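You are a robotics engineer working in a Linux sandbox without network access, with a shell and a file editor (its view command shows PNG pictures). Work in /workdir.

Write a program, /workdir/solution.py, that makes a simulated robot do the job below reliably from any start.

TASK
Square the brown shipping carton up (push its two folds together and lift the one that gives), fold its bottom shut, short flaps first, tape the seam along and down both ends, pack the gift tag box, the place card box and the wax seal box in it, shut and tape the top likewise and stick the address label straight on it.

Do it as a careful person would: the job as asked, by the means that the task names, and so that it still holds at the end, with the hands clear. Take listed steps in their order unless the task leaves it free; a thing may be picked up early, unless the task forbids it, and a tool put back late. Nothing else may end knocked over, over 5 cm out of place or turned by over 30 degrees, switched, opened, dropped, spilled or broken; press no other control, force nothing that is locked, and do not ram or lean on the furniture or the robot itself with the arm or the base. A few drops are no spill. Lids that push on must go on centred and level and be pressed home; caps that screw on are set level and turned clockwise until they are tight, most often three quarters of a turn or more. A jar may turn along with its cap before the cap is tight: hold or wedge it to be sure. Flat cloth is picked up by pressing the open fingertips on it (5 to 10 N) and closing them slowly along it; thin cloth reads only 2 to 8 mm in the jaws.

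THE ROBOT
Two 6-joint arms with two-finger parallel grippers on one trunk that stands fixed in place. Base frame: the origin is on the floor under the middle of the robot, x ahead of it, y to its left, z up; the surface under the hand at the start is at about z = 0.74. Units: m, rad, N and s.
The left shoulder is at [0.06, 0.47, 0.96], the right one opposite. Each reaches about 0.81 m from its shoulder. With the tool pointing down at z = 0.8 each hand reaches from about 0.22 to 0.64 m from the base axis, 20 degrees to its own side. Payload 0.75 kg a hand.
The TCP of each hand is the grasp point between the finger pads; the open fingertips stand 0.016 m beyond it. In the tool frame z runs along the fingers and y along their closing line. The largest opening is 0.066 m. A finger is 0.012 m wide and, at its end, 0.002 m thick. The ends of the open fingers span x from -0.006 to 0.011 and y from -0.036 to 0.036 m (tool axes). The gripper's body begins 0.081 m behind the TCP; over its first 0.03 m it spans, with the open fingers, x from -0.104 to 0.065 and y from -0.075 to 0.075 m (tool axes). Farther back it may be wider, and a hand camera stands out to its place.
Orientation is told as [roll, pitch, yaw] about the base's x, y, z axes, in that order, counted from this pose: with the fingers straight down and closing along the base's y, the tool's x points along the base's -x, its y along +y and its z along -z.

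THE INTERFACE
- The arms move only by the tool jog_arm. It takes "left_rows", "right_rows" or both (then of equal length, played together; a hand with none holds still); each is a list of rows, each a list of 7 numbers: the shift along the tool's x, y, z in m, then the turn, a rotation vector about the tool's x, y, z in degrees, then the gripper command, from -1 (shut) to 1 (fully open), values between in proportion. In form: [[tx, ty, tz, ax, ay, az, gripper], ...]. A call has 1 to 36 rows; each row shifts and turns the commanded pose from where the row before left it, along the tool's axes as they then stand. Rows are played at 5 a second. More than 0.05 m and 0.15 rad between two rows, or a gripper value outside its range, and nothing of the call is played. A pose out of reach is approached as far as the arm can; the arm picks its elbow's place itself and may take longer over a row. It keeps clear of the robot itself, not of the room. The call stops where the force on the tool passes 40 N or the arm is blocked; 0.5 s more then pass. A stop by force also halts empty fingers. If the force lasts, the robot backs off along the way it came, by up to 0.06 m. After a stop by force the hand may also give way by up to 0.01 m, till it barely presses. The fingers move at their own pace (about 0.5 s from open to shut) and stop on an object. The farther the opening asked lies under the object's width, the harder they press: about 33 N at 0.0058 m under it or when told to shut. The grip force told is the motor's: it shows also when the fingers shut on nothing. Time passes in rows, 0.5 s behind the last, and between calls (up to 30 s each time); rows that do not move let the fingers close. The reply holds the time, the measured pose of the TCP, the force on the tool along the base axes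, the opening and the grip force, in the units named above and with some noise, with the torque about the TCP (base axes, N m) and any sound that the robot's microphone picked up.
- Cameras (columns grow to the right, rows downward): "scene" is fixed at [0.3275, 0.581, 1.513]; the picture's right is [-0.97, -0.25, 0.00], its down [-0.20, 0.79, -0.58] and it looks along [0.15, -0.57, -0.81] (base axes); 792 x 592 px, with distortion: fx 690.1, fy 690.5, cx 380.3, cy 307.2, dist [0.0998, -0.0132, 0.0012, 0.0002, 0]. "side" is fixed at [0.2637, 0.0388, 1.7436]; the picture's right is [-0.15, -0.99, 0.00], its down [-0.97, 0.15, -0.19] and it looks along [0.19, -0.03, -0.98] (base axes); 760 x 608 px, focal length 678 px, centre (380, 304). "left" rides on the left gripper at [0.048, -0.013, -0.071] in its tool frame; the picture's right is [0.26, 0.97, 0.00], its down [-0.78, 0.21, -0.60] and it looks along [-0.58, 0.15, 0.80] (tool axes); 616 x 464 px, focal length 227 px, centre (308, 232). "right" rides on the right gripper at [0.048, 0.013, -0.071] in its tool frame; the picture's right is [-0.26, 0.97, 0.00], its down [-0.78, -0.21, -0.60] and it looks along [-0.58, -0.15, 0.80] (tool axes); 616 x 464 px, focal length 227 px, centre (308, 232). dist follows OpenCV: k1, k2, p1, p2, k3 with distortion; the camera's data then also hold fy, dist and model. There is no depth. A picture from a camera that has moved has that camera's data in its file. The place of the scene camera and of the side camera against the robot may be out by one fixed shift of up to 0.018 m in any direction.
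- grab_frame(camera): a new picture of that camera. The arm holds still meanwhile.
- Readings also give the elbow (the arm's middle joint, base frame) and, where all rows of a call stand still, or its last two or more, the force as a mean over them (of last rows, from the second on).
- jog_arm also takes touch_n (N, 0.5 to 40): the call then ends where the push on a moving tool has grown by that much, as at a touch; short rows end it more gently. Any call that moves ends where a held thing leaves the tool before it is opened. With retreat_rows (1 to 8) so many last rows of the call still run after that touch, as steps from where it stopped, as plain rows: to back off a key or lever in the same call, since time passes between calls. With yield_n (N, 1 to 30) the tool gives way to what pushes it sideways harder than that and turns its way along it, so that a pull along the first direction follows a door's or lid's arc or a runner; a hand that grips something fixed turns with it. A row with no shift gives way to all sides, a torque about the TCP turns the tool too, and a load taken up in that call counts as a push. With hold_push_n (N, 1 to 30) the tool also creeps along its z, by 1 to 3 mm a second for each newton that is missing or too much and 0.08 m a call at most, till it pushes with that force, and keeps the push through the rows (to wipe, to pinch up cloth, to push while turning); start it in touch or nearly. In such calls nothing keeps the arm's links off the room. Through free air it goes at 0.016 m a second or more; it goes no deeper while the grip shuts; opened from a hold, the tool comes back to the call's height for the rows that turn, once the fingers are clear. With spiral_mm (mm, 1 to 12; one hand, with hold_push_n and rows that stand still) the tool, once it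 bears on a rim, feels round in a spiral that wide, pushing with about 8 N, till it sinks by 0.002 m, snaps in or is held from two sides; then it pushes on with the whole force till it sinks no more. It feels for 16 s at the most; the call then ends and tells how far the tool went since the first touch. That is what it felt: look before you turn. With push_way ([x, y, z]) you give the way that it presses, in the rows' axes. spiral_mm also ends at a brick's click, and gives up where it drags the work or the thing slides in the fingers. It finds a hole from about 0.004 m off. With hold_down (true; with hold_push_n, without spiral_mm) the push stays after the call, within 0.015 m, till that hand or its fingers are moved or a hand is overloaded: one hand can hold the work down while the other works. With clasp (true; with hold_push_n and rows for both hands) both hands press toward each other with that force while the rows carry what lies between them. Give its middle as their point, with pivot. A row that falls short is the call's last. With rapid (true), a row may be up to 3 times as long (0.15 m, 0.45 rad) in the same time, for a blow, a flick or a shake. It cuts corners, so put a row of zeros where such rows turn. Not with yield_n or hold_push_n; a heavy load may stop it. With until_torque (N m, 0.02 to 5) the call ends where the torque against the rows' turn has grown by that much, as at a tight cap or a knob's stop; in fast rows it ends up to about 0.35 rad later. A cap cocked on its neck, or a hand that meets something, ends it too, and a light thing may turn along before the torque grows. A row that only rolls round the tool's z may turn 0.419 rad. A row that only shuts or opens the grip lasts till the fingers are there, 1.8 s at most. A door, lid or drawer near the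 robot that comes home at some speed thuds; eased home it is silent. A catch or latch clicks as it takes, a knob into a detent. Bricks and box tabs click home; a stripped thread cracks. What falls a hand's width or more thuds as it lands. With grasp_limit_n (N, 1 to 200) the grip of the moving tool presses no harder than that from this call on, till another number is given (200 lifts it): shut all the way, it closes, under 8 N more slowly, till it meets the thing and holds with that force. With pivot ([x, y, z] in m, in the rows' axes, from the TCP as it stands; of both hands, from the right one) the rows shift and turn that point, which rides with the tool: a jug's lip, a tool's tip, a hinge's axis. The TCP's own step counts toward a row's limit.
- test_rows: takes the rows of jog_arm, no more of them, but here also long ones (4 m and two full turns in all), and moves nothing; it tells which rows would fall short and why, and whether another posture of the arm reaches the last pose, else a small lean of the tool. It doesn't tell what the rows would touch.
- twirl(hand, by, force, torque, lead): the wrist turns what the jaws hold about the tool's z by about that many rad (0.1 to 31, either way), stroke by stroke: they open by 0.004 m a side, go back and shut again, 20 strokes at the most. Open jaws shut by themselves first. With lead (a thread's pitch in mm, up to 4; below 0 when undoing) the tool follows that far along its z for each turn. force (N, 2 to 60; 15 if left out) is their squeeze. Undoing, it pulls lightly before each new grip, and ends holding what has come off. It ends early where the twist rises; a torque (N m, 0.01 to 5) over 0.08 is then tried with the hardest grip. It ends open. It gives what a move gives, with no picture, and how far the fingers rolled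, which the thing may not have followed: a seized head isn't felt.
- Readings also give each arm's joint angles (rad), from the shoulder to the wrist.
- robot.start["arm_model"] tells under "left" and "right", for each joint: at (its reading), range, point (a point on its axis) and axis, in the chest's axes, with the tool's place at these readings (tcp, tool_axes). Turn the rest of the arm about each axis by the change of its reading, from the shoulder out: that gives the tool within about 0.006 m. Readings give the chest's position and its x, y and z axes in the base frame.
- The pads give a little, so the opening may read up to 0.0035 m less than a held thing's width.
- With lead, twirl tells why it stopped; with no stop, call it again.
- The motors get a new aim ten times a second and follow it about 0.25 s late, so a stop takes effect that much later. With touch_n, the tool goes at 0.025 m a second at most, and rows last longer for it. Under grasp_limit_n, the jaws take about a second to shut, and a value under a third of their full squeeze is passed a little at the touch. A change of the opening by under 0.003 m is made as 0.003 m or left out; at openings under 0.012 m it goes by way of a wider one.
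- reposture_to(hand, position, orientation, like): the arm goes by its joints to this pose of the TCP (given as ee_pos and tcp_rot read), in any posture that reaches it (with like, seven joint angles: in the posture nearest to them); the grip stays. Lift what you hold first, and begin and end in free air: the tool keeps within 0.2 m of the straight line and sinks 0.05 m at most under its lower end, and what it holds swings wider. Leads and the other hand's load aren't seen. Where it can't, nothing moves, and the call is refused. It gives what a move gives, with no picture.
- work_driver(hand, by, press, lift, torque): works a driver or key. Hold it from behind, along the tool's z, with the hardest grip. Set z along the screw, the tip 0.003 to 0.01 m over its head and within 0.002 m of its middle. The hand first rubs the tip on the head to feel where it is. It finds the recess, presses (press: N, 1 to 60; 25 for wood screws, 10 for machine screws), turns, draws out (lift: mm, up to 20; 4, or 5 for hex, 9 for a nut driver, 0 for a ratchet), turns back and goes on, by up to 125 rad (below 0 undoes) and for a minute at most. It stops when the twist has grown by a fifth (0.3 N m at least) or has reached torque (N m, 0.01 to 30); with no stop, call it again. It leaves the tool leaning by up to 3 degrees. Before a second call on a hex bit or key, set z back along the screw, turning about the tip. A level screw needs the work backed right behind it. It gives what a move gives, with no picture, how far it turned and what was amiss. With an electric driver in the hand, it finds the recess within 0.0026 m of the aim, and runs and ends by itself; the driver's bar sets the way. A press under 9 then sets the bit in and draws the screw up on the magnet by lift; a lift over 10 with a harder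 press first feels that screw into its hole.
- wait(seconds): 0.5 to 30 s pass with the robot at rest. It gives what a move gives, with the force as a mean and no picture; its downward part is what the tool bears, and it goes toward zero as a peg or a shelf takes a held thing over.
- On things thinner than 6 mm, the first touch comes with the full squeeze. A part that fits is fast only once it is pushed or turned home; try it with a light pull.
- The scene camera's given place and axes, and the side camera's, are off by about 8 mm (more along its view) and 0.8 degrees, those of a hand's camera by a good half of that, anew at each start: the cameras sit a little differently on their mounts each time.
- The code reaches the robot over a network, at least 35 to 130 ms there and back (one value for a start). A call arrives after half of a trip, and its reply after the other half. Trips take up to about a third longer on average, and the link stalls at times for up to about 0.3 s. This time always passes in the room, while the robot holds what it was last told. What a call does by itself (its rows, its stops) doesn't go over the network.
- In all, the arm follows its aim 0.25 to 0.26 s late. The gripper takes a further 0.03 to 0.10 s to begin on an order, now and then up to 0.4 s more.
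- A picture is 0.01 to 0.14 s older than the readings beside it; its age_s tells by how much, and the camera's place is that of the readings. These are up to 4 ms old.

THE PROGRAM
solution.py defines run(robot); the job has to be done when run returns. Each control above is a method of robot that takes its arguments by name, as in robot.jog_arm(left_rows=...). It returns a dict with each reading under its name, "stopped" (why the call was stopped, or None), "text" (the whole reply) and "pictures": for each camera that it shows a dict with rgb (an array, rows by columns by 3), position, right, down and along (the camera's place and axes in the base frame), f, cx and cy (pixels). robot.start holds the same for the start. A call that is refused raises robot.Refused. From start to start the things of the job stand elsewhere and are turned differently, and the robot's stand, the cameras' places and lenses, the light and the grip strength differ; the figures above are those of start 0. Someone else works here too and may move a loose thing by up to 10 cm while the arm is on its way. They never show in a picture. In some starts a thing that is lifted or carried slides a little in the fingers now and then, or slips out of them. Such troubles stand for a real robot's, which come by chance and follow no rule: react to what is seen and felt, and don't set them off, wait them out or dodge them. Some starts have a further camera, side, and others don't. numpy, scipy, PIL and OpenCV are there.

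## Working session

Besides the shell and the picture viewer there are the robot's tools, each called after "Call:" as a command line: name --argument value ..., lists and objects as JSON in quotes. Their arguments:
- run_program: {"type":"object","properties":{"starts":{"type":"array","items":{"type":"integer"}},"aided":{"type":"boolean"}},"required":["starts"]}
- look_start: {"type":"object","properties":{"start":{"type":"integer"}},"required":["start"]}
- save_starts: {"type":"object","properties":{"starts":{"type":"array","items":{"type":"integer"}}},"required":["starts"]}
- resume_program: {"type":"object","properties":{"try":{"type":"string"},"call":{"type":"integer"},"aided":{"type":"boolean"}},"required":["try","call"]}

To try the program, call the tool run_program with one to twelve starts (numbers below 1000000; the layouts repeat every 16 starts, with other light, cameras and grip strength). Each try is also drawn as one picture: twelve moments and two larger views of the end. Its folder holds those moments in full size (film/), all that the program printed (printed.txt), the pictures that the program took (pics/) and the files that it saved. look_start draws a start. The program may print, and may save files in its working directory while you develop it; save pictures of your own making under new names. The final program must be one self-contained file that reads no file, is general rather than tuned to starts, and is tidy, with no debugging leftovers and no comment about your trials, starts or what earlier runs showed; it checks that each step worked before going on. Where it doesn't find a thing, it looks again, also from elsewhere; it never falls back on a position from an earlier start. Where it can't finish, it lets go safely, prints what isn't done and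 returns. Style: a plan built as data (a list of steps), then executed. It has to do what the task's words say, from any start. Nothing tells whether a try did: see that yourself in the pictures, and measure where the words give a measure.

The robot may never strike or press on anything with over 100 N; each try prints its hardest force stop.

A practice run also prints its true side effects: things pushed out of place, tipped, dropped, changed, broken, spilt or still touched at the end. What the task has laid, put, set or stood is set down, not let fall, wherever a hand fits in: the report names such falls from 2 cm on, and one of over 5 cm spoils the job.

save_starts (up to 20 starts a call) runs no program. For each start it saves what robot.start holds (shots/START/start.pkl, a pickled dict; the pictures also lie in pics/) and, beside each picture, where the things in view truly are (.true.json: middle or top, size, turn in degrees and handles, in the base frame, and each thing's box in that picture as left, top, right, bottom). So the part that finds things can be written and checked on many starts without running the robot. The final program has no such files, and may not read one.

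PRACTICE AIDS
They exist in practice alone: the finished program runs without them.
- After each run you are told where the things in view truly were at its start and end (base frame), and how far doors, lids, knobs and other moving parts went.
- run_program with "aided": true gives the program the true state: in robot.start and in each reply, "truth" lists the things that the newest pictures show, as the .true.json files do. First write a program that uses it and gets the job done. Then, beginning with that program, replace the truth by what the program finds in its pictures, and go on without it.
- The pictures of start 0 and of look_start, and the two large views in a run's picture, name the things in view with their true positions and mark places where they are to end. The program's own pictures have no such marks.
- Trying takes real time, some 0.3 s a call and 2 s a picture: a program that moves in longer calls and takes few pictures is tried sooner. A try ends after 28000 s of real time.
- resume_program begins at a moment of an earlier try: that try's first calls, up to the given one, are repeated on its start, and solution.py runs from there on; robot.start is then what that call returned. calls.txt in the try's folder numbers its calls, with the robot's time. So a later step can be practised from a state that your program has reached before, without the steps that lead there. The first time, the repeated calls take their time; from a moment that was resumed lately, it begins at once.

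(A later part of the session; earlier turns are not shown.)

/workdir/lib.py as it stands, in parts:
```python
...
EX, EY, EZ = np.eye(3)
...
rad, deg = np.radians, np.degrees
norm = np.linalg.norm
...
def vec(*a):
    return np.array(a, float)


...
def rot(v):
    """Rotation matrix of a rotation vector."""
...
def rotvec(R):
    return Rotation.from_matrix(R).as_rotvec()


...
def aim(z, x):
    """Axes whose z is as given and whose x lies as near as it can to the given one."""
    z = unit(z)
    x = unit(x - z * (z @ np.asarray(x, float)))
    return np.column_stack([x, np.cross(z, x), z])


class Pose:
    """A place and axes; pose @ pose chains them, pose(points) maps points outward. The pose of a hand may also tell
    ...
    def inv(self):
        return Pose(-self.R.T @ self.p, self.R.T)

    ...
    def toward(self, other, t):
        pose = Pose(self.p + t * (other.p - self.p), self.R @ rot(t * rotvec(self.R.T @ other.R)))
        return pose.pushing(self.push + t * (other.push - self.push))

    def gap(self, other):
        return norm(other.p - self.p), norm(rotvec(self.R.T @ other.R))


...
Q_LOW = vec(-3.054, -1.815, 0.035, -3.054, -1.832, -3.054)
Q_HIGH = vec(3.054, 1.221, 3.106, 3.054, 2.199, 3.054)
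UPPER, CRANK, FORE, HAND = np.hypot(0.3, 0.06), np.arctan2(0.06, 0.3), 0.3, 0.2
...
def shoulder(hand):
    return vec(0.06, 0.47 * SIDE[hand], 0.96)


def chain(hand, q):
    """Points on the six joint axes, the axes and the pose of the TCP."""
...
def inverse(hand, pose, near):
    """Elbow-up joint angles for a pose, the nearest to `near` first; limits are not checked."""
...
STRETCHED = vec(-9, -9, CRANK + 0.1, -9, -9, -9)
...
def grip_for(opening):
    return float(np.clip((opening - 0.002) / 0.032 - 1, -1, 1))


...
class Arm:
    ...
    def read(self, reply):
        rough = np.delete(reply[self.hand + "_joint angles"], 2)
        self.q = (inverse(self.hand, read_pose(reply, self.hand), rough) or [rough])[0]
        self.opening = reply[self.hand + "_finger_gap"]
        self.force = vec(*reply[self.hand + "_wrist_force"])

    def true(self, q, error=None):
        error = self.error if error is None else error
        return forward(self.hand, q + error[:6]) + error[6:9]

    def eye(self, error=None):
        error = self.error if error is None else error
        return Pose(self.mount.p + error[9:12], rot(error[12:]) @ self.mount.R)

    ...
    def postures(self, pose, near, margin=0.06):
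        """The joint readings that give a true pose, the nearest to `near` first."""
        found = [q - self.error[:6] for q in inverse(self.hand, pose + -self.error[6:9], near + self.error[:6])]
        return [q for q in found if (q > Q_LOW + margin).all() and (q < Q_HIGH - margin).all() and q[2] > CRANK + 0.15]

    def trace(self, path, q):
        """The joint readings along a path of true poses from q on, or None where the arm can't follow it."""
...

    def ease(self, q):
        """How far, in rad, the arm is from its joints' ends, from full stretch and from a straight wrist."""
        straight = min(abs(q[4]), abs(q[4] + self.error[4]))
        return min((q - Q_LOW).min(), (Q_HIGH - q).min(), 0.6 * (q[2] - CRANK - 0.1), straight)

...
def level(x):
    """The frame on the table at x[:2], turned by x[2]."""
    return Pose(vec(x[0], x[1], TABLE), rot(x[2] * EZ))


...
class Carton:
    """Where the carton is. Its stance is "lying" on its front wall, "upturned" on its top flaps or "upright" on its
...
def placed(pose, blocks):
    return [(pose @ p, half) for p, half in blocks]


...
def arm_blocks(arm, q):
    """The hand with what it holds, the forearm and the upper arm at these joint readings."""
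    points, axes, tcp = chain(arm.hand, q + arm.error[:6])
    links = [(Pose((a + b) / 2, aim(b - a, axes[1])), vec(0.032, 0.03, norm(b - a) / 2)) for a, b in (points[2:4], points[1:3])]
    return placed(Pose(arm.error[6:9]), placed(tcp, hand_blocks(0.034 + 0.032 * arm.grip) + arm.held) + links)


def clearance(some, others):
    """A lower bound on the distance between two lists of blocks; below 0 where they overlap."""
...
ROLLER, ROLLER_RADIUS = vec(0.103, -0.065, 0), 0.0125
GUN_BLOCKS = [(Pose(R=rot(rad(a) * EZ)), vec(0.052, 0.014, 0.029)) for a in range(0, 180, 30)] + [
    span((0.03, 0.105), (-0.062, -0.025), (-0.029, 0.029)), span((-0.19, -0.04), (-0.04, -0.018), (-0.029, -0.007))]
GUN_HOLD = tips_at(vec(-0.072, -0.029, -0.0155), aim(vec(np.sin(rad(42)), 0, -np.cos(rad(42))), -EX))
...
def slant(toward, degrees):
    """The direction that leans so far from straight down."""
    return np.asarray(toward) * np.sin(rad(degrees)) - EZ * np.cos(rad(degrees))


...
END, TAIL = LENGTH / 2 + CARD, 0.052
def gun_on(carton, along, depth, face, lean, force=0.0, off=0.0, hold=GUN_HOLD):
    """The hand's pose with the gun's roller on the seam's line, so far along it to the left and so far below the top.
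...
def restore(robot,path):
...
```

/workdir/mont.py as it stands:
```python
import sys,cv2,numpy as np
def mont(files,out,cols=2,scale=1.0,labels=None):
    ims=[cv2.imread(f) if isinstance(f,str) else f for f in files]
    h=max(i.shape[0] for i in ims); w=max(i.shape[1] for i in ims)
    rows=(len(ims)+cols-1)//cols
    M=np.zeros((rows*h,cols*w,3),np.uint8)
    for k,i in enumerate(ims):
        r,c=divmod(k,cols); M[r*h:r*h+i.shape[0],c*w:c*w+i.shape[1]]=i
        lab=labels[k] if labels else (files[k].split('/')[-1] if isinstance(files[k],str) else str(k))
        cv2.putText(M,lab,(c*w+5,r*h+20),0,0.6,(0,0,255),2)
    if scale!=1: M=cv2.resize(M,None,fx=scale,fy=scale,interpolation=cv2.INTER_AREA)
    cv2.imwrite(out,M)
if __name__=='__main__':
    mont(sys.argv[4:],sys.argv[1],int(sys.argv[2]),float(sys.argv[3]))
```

```bash
cd /workdir && cat > t.py <<'E'
exec(open('lib.py').read())
rig=restore(None,'runs/059_start15/ck_top.pkl'); L,R=rig.left,rig.right
for a in (L,R): a.error[:]=0
L.grip=grip_for(0.022); L.held=placed(GUN_HOLD.inv(),GUN_BLOCKS); R.grip=-1
def dense(path,step=0.015):
    out=[path[0]]
    for a,b in zip(path,path[1:]):
        d,t=a.gap(b); n=max(1,int(np.ceil(max(d,t/4)/step))); out+=[a.toward(b,(j+1)/n) for j in range(n)]
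    return out
def path(c,d=0.04,phi=69):
    on=lambda *w: gun_on(c,*w)
    return [on(-END,-0.03,-90,56,0,0.015),on(-END,0.01,-90,62,0,0.012),on(-END,d,-90,phi,0,0.012),on(-END,d,-90,phi),on(-END,0,-90,60),on(-END,0,0,58),on(-0.02,0,0,58),on(0.08,0,0,40),on(END,0,0,36),on(END,0,90,36),on(END,0.045,90,36),on(END,0.045,90,54)]
for st in ('upright','upturned'):
  for x in (0.36,0.41,0.475):
    print(st,x,' y=-0.03,0,0.03,0.06,0.09: reach0  min|q5|  limit margin')
    for yaw in (-60,-70,-80,-90,-100,-110,-120,-130):
      row=''
      for y in (-0.03,0,0.03,0.06,0.09):
        c=Carton(st,np.r_[x,y,rad(yaw),rad(90),[rad(90)]*4]); P=dense(path(c))
        r=max(norm(p.p-HAND*p.R[:,2]-shoulder('left')) for p in P); best=None
        for q in L.postures(P[0],np.zeros(6)):
            T=L.trace(P,q)
            if T is not None:
                T=np.array(T); k=(deg(min((T-Q_LOW).min(),(Q_HIGH-T).min())),deg(np.abs(T[:,4]).min()),q[4]>0)
                if best is None or k>best: best=k
        row+=f'| {r:.3f} '+(f'{best[1]:3.0f} {best[0]:3.0f}{"+" if best[2] else "-"}' if best else ' '*8)
      print(f'{yaw:5d}',row)
E
python3 t.py
```

```text
upright 0.36  y=-0.03,0,0.03,0.06,0.09: reach0  min|q5|  limit margin
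  -60 | 0.666         | 0.639         | 0.611         | 0.584  65  21+| 0.557  63  16+
  -70 | 0.643         | 0.615         | 0.587  51  19+| 0.560  49  13+| 0.532  46   8+
  -80 | 0.618         | 0.590  33  19+| 0.562  29  16+| 0.534  23  12+| 0.507         
  -90 | 0.591  20   7+| 0.563         | 0.536         | 0.508         | 0.481         
 -100 | 0.565         | 0.537         | 0.509         | 0.482         | 0.455   1  29+
 -110 | 0.539         | 0.511         | 0.484         | 0.457         | 0.430         
 -120 | 0.514         | 0.487         | 0.460         | 0.433         | 0.407         
 -130 | 0.492         | 0.465         | 0.439         | 0.427         | 0.425         
upright 0.41  y=-0.03,0,0.03,0.06,0.09: reach0  min|q5|  limit margin
  -60 | 0.683         | 0.656         | 0.629         | 0.603  57  11+| 0.576  55  17+
  -70 | 0.658         | 0.631         | 0.604         | 0.578  38  17+| 0.551  32  13+
  -80 | 0.633         | 0.605         | 0.578  23  14+| 0.552         | 0.525         
  -90 | 0.606         | 0.579         | 0.552         | 0.525         | 0.499         
 -100 | 0.580         | 0.553         | 0.526   2  37+| 0.499   2  40+| 0.473         
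 -110 | 0.554         | 0.527         | 0.501         | 0.475         | 0.449         
 -120 | 0.531         | 0.504         | 0.478         | 0.452         | 0.427         
 -130 | 0.510         | 0.485         | 0.480         | 0.476         | 0.474         
upright 0.475  y=-0.03,0,0.03,0.06,0.09: reach0  min|q5|  limit margin
  -60 | 0.709         | 0.683         | 0.657         | 0.632         | 0.607         
  -70 | 0.684         | 0.658         | 0.632         | 0.606         | 0.581  24  19+
  -80 | 0.657         | 0.631         | 0.605         | 0.580         | 0.555         
  -90 | 0.631         | 0.605         | 0.579         | 0.554         | 0.529   1  35+
 -100 | 0.605         | 0.579         | 0.553         | 0.528         | 0.504         
 -110 | 0.580         | 0.554         | 0.529         | 0.505         | 0.481         
 -120 | 0.558         | 0.533         | 0.508         | 0.484         | 0.474         
 -130 | 0.554         | 0.548         | 0.543         | 0.540  17   8-| 0.538  15  17-
upturned 0.36  y=-0.03,0,0.03,0.06,0.09: reach0  min|q5|  limit margin
  -60 | 0.686         | 0.659         | 0.633         | 0.606         | 0.580  70  23+
  -70 | 0.663         | 0.636         | 0.609         | 0.583  50  21+| 0.557  46  17+
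  -80 | 0.639         | 0.612         | 0.585  23  23+| 0.559  15  20+| 0.533   4  17+
  -90 | 0.613         | 0.587         | 0.560         | 0.534         | 0.508         
 -100 | 0.588         | 0.561         | 0.535         | 0.509         | 0.483         
 -110 | 0.563         | 0.537         | 0.511         | 0.485         | 0.460         
 -120 | 0.540         | 0.514         | 0.488         | 0.463         | 0.439         
 -130 | 0.519         | 0.493         | 0.468         | 0.449         | 0.447         
upturned 0.41  y=-0.03,0,0.03,0.06,0.09: reach0  min|q5|  limit margin
  -60 | 0.702         | 0.676         | 0.650         | 0.624         | 0.599  58  21+
  -70 | 0.678         | 0.652         | 0.626         | 0.600  35  20+| 0.575  28  21+
  -80 | 0.653         | 0.627         | 0.601  12  20+| 0.575   4  14+| 0.550         
  -90 | 0.628         | 0.601         | 0.576         | 0.550         | 0.525         
 -100 | 0.602         | 0.576         | 0.551         | 0.525         | 0.501         
 -110 | 0.578         | 0.552         | 0.527         | 0.502         | 0.478         
 -120 | 0.555         | 0.530         | 0.505         | 0.481         | 0.458         
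 -130 | 0.536         | 0.512         | 0.499         | 0.495         | 0.494         
upturned 0.475  y=-0.03,0,0.03,0.06,0.09: reach0  min|q5|  limit margin
  -60 | 0.728         | 0.703         | 0.678         | 0.653         | 0.629         
  -70 | 0.703         | 0.678         | 0.653         | 0.628         | 0.604  15  17+
  -80 | 0.677         | 0.652         | 0.627         | 0.603         | 0.578         
  -90 | 0.652         | 0.626         | 0.602         | 0.577         | 0.553         
 -100 | 0.626         | 0.601         | 0.577         | 0.553         | 0.529         
 -110 | 0.603         | 0.578         | 0.554         | 0.530         | 0.508         
 -120 | 0.581         | 0.557         | 0.534         | 0.511         | 0.493         
 -130 | 0.571         | 0.565         | 0.560         | 0.557         | 0.556  28   7-
```

```bash
cd /workdir && python3 - <<'E'
import re
s=open('src/c_rig.py').read()
s=s.replace('''    def ease(self, q):''','''    def bend(self, path, point, slack):
        """Smooth joint readings, clear of the joints' ends, that keep a point of the hand on a path of poses and let the
        hand's axes give way where they must; slack is the matrix of how far they may turn. Returns them and the worst
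        turn, as a multiple of the slack."""
        count, weight, best = len(path), np.linalg.inv(slack), (None, np.inf)
        low, high = np.maximum(Q_LOW + 0.2, STRETCHED + 0.3), Q_HIGH - 0.2
        smooth = np.kron(np.diff(np.eye(count), axis=0), np.eye(6)) / 0.35
        for q in inverse(self.hand, path[count // 2], self.aim):
            track = np.tile(q, (count, 1))
            for _ in range(30):
                outside = np.clip(track, low, high) - track
                normal = smooth.T @ smooth + np.diag(1e3 * (outside != 0).ravel() + 1.0)
                pull, misses = 1e3 * outside.ravel() - smooth.T @ smooth @ track.ravel(), []
                for k, pose in enumerate(path):
                    points, axes, tcp = chain(self.hand, track[k] + self.error[:6])
                    rates = np.vstack([np.cross(axes, tcp(point) - points).T / 0.001, weight @ axes.T])
                    misses.append(np.r_[(pose(point) - tcp(point) - self.error[6:9]) / 0.001, weight @ rotvec(pose.R @ tcp.R.T)])
                    normal[6 * k:6 * k + 6, 6 * k:6 * k + 6] += rates.T @ rates
                    pull[6 * k:6 * k + 6] += rates.T @ misses[-1]
                step = np.linalg.solve(normal, pull).reshape(count, 6)
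                track = track + step / np.maximum(1, np.abs(step).max(1, keepdims=True) / 0.25)
                if np.abs(step).max() < 0.004:
                    break
            best = min(best, (track, np.abs(misses).max()), key=lambda b: b[1])
        return best

    def ease(self, q):''')
open('src/c_rig.py','w').write(s)
E
./mk && cat > t.py <<'E'
exec(open('lib.py').read())
rig=restore(None,'runs/059_start15/ck_top.pkl'); L,R=rig.left,rig.right
for a in (L,R): a.error[:]=0
L.grip=grip_for(0.022); L.held=placed(GUN_HOLD.inv(),GUN_BLOCKS); R.grip=-1; P0=GUN_HOLD.inv()(ROLLER)
def path(c,d=0.04,phi=69):
    on=lambda *w: gun_on(c,*w)
    return [on(-END,-0.03,-90,56,0,0.015),on(-END,0.01,-90,62,0,0.012),on(-END,d,-90,phi,0,0.012),on(-END,d,-90,phi),on(-END,d/2,-90,65),on(-END,0,-90,60),on(-END,0,0,58),on(-0.08,0,0,58),on(-0.05,0,0,58),on(-0.02,0,0,55),on(0.01,0,0,51),on(0.04,0,0,47),on(0.06,0,0,43),on(0.08,0,0,40),on(END,0,0,36),on(END,0,90,36),on(END,0.022,90,36),on(END,0.045,90,36),on(END,0.045,90,45),on(END,0.045,90,54)]
def flat(c,along,across,height,tilt,head):
    w=rot(rad(head)*EZ)@c.w; Rr=aim(slant(w,tilt),EZ)
    return Pose(c.top-along*c.u+across*w+height*EZ-Rr@vec(-0.001,0,0.016),Rr)
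t0=time.time()
for st in ('upright','upturned'):
  for x in (0.36,0.41,0.475):
    print(st,x,' y=-0.03,0.0,0.03,0.06: skew roll | clearance(along,head)')
    for yaw in (-70,-80,-90,-100,-110,-120):
      row=''
      for y in (-0.03,0,0.03,0.06):
        c=Carton(st,np.r_[x,y,rad(yaw),rad(90),[rad(90)]*4]); P=path(c)
        T,worst=L.bend(P,P0,c.level.R@np.diag(rad(vec(4,2,8))))
        E=np.array([deg(c.level.R.T@rotvec(L.true(q).R@p.R.T)) for q,p in zip(T,P)]); best=(-99,0,0)
        B=[arm_blocks(L,q) for q in T[[0,2,3,5,8]]]
        for along in (0.0,0.03,0.06):
          for head in (-15,0,15,30):
            for q in R.postures(flat(c,along,0.033,0,70,head),np.zeros(6),0.15)[:1]:
                if q[2]>CRANK+0.3: best=max(best,(min(clearance(b,arm_blocks(R,q)) for b in B)*1e3,along,head))
        row+=f'| {E[:,2].min():3.0f} {E[:,2].max():3.0f} {np.abs(E[:,0]).max():2.0f} {"x" if T[0,4]*T[-3,4]<0 else " "} {best[0]:3.0f}({best[1]*100:.0f},{best[2]:3d})'
      print(f'{yaw:5d}',row)
print(time.time()-t0)
E
python3 t.py
```

```text
upright 0.36  y=-0.03,0.0,0.03,0.06: skew roll | clearance(along,head)
  -70 | -14   3  1    16(3,-15)|  -6   3  1    22(6,-15)|  -3   3  1    23(6,-15)|  -3   3  1     3(6,  0)
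  -80 |  -6   5  2    14(6,-15)|  -4   5  2     3(3,-15)|  -4   6  2     3(6,  0)|  -6   6  2     0(3,  0)
  -90 | -10   5  1    -8(6,  0)|  -9   5  1    -7(6,  0)|  -7   7  1   -14(3,  0)|  -4  10  1   -14(0,  0)
 -100 |  -6   1  2 x -24(0, 30)|  -4   1  2 x -22(0, 30)|  -3   2  1 x -22(0, 30)|  -3   2  1 x -19(0, 15)
 -110 |  -1   2  1 x -22(0, 30)|  -1   2  1 x -22(0, 30)| -27   1  2   -15(0, 15)|  -2   3  2 x -23(0, 30)
 -120 | -22   0  2   -10(0,  0)| -20   1  2   -14(0, 15)| -19   1  1   -21(0, 30)| -17   1  1   -21(0, 30)
upright 0.41  y=-0.03,0.0,0.03,0.06: skew roll | clearance(along,head)
  -70 | -18   4  2    22(6,-15)| -10   4  2    23(6,-15)|  -4   4  2    15(3,-15)|  -3   5  2     3(6,  0)
  -80 | -10   6  3    23(6,-15)|  -6   6  2    13(3,-15)|  -9   6  1     3(3,  0)| -10   6  1    -4(0,  0)
  -90 |  -9   6  2     3(3,-15)|  -7   8  1    -6(3,  0)|  -4  10  1   -13(0,  0)|  -5   1  2 x -12(0, 15)
 -100 |  -3   1  1 x -20(3,  0)|  -3   2  1 x -22(0, 30)|  -2   2  1 x -18(0, 15)|  -2   2  1 x -12(0, 15)
 -110 |  -2   4  2 x -23(0, 30)| -26   0  2   -15(0, 15)| -24   0  2   -15(0, 15)| -22   1  2   -21(0, 30)
 -120 | -19   0  1   -14(0, 15)| -17   1  1   -13(0, 15)| -15   1  1   -22(0, 30)| -13   1  1   -99(0,  0)
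upright 0.475  y=-0.03,0.0,0.03,0.06: skew roll | clearance(along,head)
  -70 | -25   5  6    23(6,-15)| -18   5  4    15(3,-15)| -10   5  2     3(6,  0)|  -5   6  2    -4(0,  0)
  -80 | -17   6  6    15(3,-15)| -11   5  3     2(0,-15)| -10   5  2     2(3,  0)|  -8   7  1   -12(0, 15)
  -90 |  -9   0  4 x  -4(0,-15)|  -6   1  2 x  -9(0,  0)|  -4   1  1 x -12(0, 15)|  -3   1  1 x -12(0, 15)
 -100 |  -3   2  2 x -19(0,  0)|  -2   3  1 x -12(0, 15)|  -2   3  1 x -12(0, 15)|  -2   4  2 x -23(0, 30)
 -110 |  -2   8  4 x -20(0, 15)| -23   0  1   -14(0, 15)| -21   0  1   -21(0, 30)| -18   1  1   -99(0,  0)
 -120 | -16   0  1   -13(0, 15)| -14   1  1   -22(0, 30)| -12   1  1   -99(0,  0)| -10   1  1   -99(0,  0)
upturned 0.36  y=-0.03,0.0,0.03,0.06: skew roll | clearance(along,head)
  -70 | -20   2  2    23(6,-15)| -12   1  1    23(6,-15)|  -5   2  1    23(6,-15)|  -3   1  1    23(6,-15)
  -80 | -12   4  3    13(6,-15)|  -5   4  2    20(6,-15)|  -3   4  3    11(3,-15)|  -2   5  3     3(6,  0)
  -90 |  -5   7  4    -3(6,-15)|  -6   1  2 x  -7(6,  0)|  -4   2  2 x  -1(6,  0)|  -2   6  1 x   2(3,  0)
 -100 |  -2   5  1 x -22(0, 30)|  -2   7  2 x -13(6,  0)|  -1   7  5 x  -9(3,  0)|  -6   7  5 x  -5(0,  0)
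 -110 |  -4   9  4 x -22(0, 30)|  -4  10  5 x -17(3,  0)|  -3  27  5 x  -8(0,  0)| -27   1  3   -14(0, 15)
 -120 | -25   1  2     2(3,  0)| -23   1  1    -6(0,  0)| -21   1  1   -13(0, 15)| -20   1  1   -21(0, 30)
upturned 0.41  y=-0.03,0.0,0.03,0.06: skew roll | clearance(along,head)
  -70 | -23   2  4    23(6,-15)| -16   2  3    23(6,-15)|  -9   3  2    23(6,-15)|  -4   3  2    16(3,-15)
  -80 | -16   2  7    23(6,-15)|  -9   6  3    23(6,-15)|  -3   6  4    15(3,-15)|  -6   1  3 x   3(3,  0)
  -90 |  -8   0  4 x   5(6,-15)|  -4   1  2 x   2(3,-15)|  -2   4  1 x   2(0,-15)|  -2   7  2 x  -4(0,  0)
 -100 |  -3   7  3 x -11(3,-15)|  -2   7  4 x  -8(0,-15)|  -4   8  4 x  -5(0,  0)|  -4   9  5 x -12(0, 15)
 -110 |  -2  23  7 x -19(0,-15)|  -2  25  8   -11(6, 15)| -26   1  2   -14(0, 15)| -24   1  2   -14(0, 15)
 -120 | -22   1  1    -6(0,  0)| -20   1  1   -13(0, 15)| -18   1  1   -13(0, 15)| -16   1  1   -21(0, 30)
upturned 0.475  y=-0.03,0.0,0.03,0.06: skew roll | clearance(along,head)
  -70 | -29   1  8    24(6,-15)| -22   1  7    23(6,-15)| -16   1  7    15(3,-15)|  -9   5  3     3(6,  0)
  -80 | -21   6  8    23(6,-15)| -15  -0  6 x  15(3,-15)|  -8   0  3 x   3(6,  0)|  -5   1  2 x   3(3,  0)
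  -90 | -13   2  7 x  -2(3,-15)|  -7   4  4 x   3(6,  0)|  -3   6  2 x   3(3,  0)|  -2   7  4 x  -4(0,  0)
 -100 |  -6   8  6 x -12(0,-15)|  -4   9  4 x  -4(0,  0)|  -2  22  3 x -12(0, 15)|  -3  25  7 x -12(0, 15)
 -110 |  -2  23  9    -9(0,  0)|  -2  25 10   -12(0, 15)| -23   1  2   -14(0, 15)| -21   1  1   -21(0, 30)
 -120 | -19   1  1   -13(0, 15)| -17   1  1   -13(0, 15)| -15   1  1   -22(0, 30)| -13   1  1   -22(0, 30)
27.76042127609253
```

```bash
cd /workdir; cat > t.py <<'E'
from truthlib import *
ims=[]
for s in range(16):
    st=pickle.load(open(f'shots/{s}/start.pkl','rb'))
    for cam in ('scene','side'):
        if cam in st['pictures']: ims.append(cv2.resize(np.asarray(st['pictures'][cam]['rgb'])[...,::-1],(330,250)))
        else: ims.append(np.zeros((250,330,3),np.uint8))
cv2.imwrite('v/a.png',np.vstack([np.hstack(ims[i:i+6]+[np.zeros_like(ims[0])]*(6-len(ims[i:i+6]))) for i in range(0,32,6)]))
E
python3 t.py; ls runs/025_start15/im runs/044_start15/im runs/046_start15/im runs/059_start15/im
```

```text
runs/025_start15/im:
033_left.png
034_side.png
037_left.png
038_scene.png
042_left.png
043_scene.png
044_side.png

runs/044_start15/im:
179_scene.png
183_scene.png
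184_side.png
185_right.png
188_side.png
193_right.png
195_right.png
196_side.png

runs/046_start15/im:
227_scene.png
228_side.png
229_left.png
230_right.png
232_left.png
234_right.png

runs/059_start15/im:
352_side.png
355_scene.png
362_side.png
365_scene.png
371_scene.png
372_side.png
373_left.png
374_right.png
```

View /workdir/v/a.png

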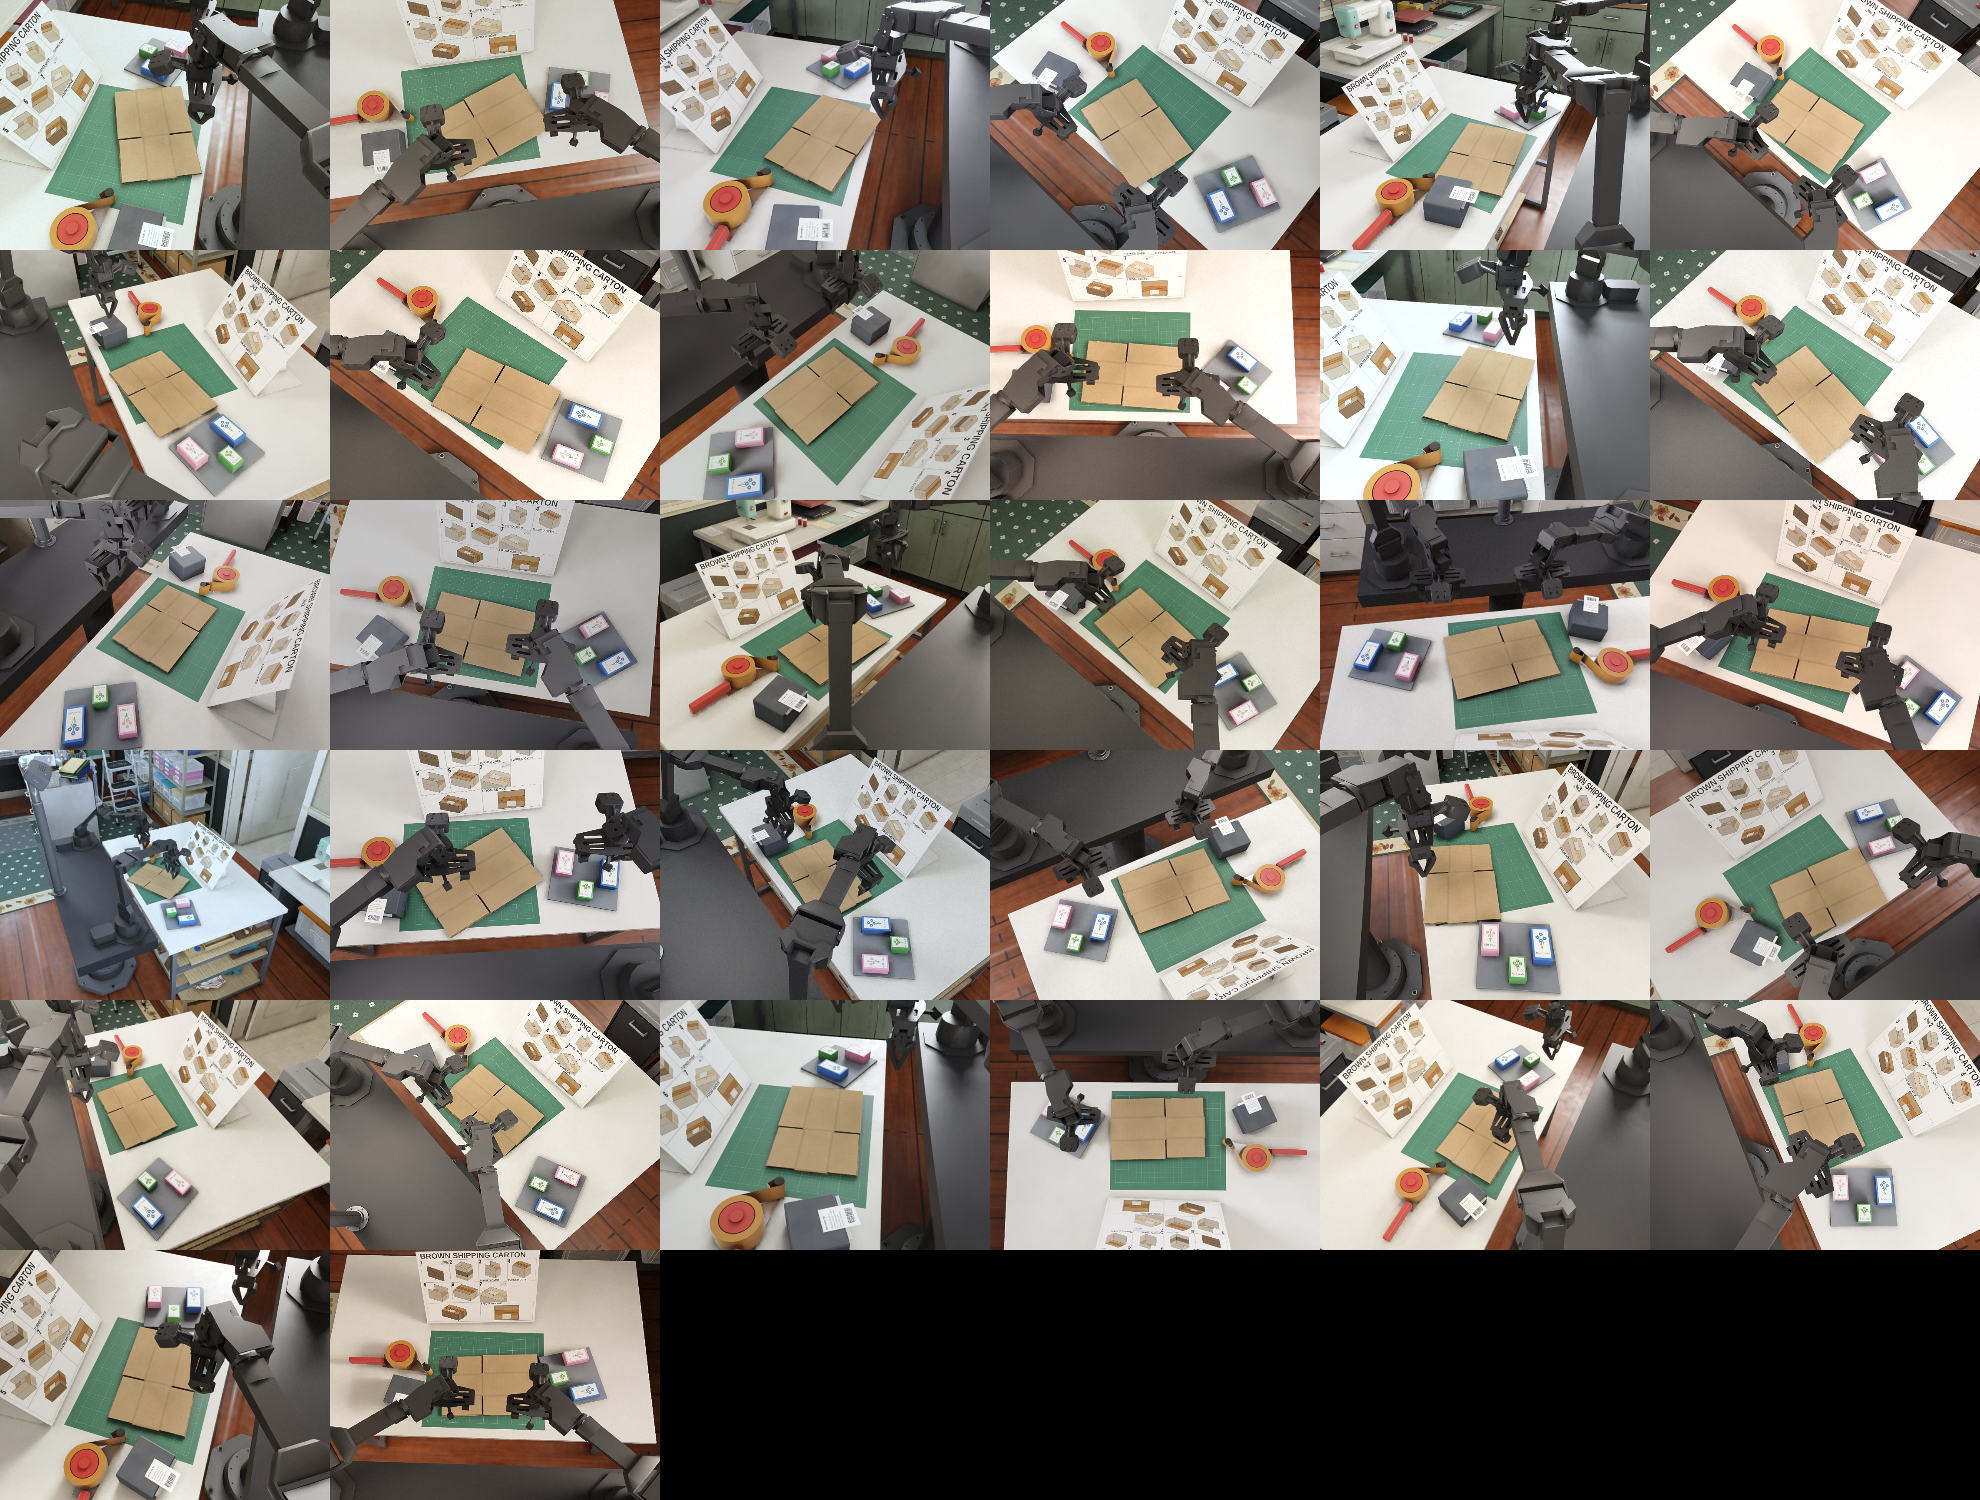

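```bash
cd /workdir && python3 mont.py v/a.png 3 1 runs/025_start15/im/033_left.png runs/025_start15/im/037_left.png runs/025_start15/im/042_left.png runs/025_start15/im/043_scene.png runs/044_start15/im/185_right.png runs/046_start15/im/229_left.png
```

```text
(no output)
```

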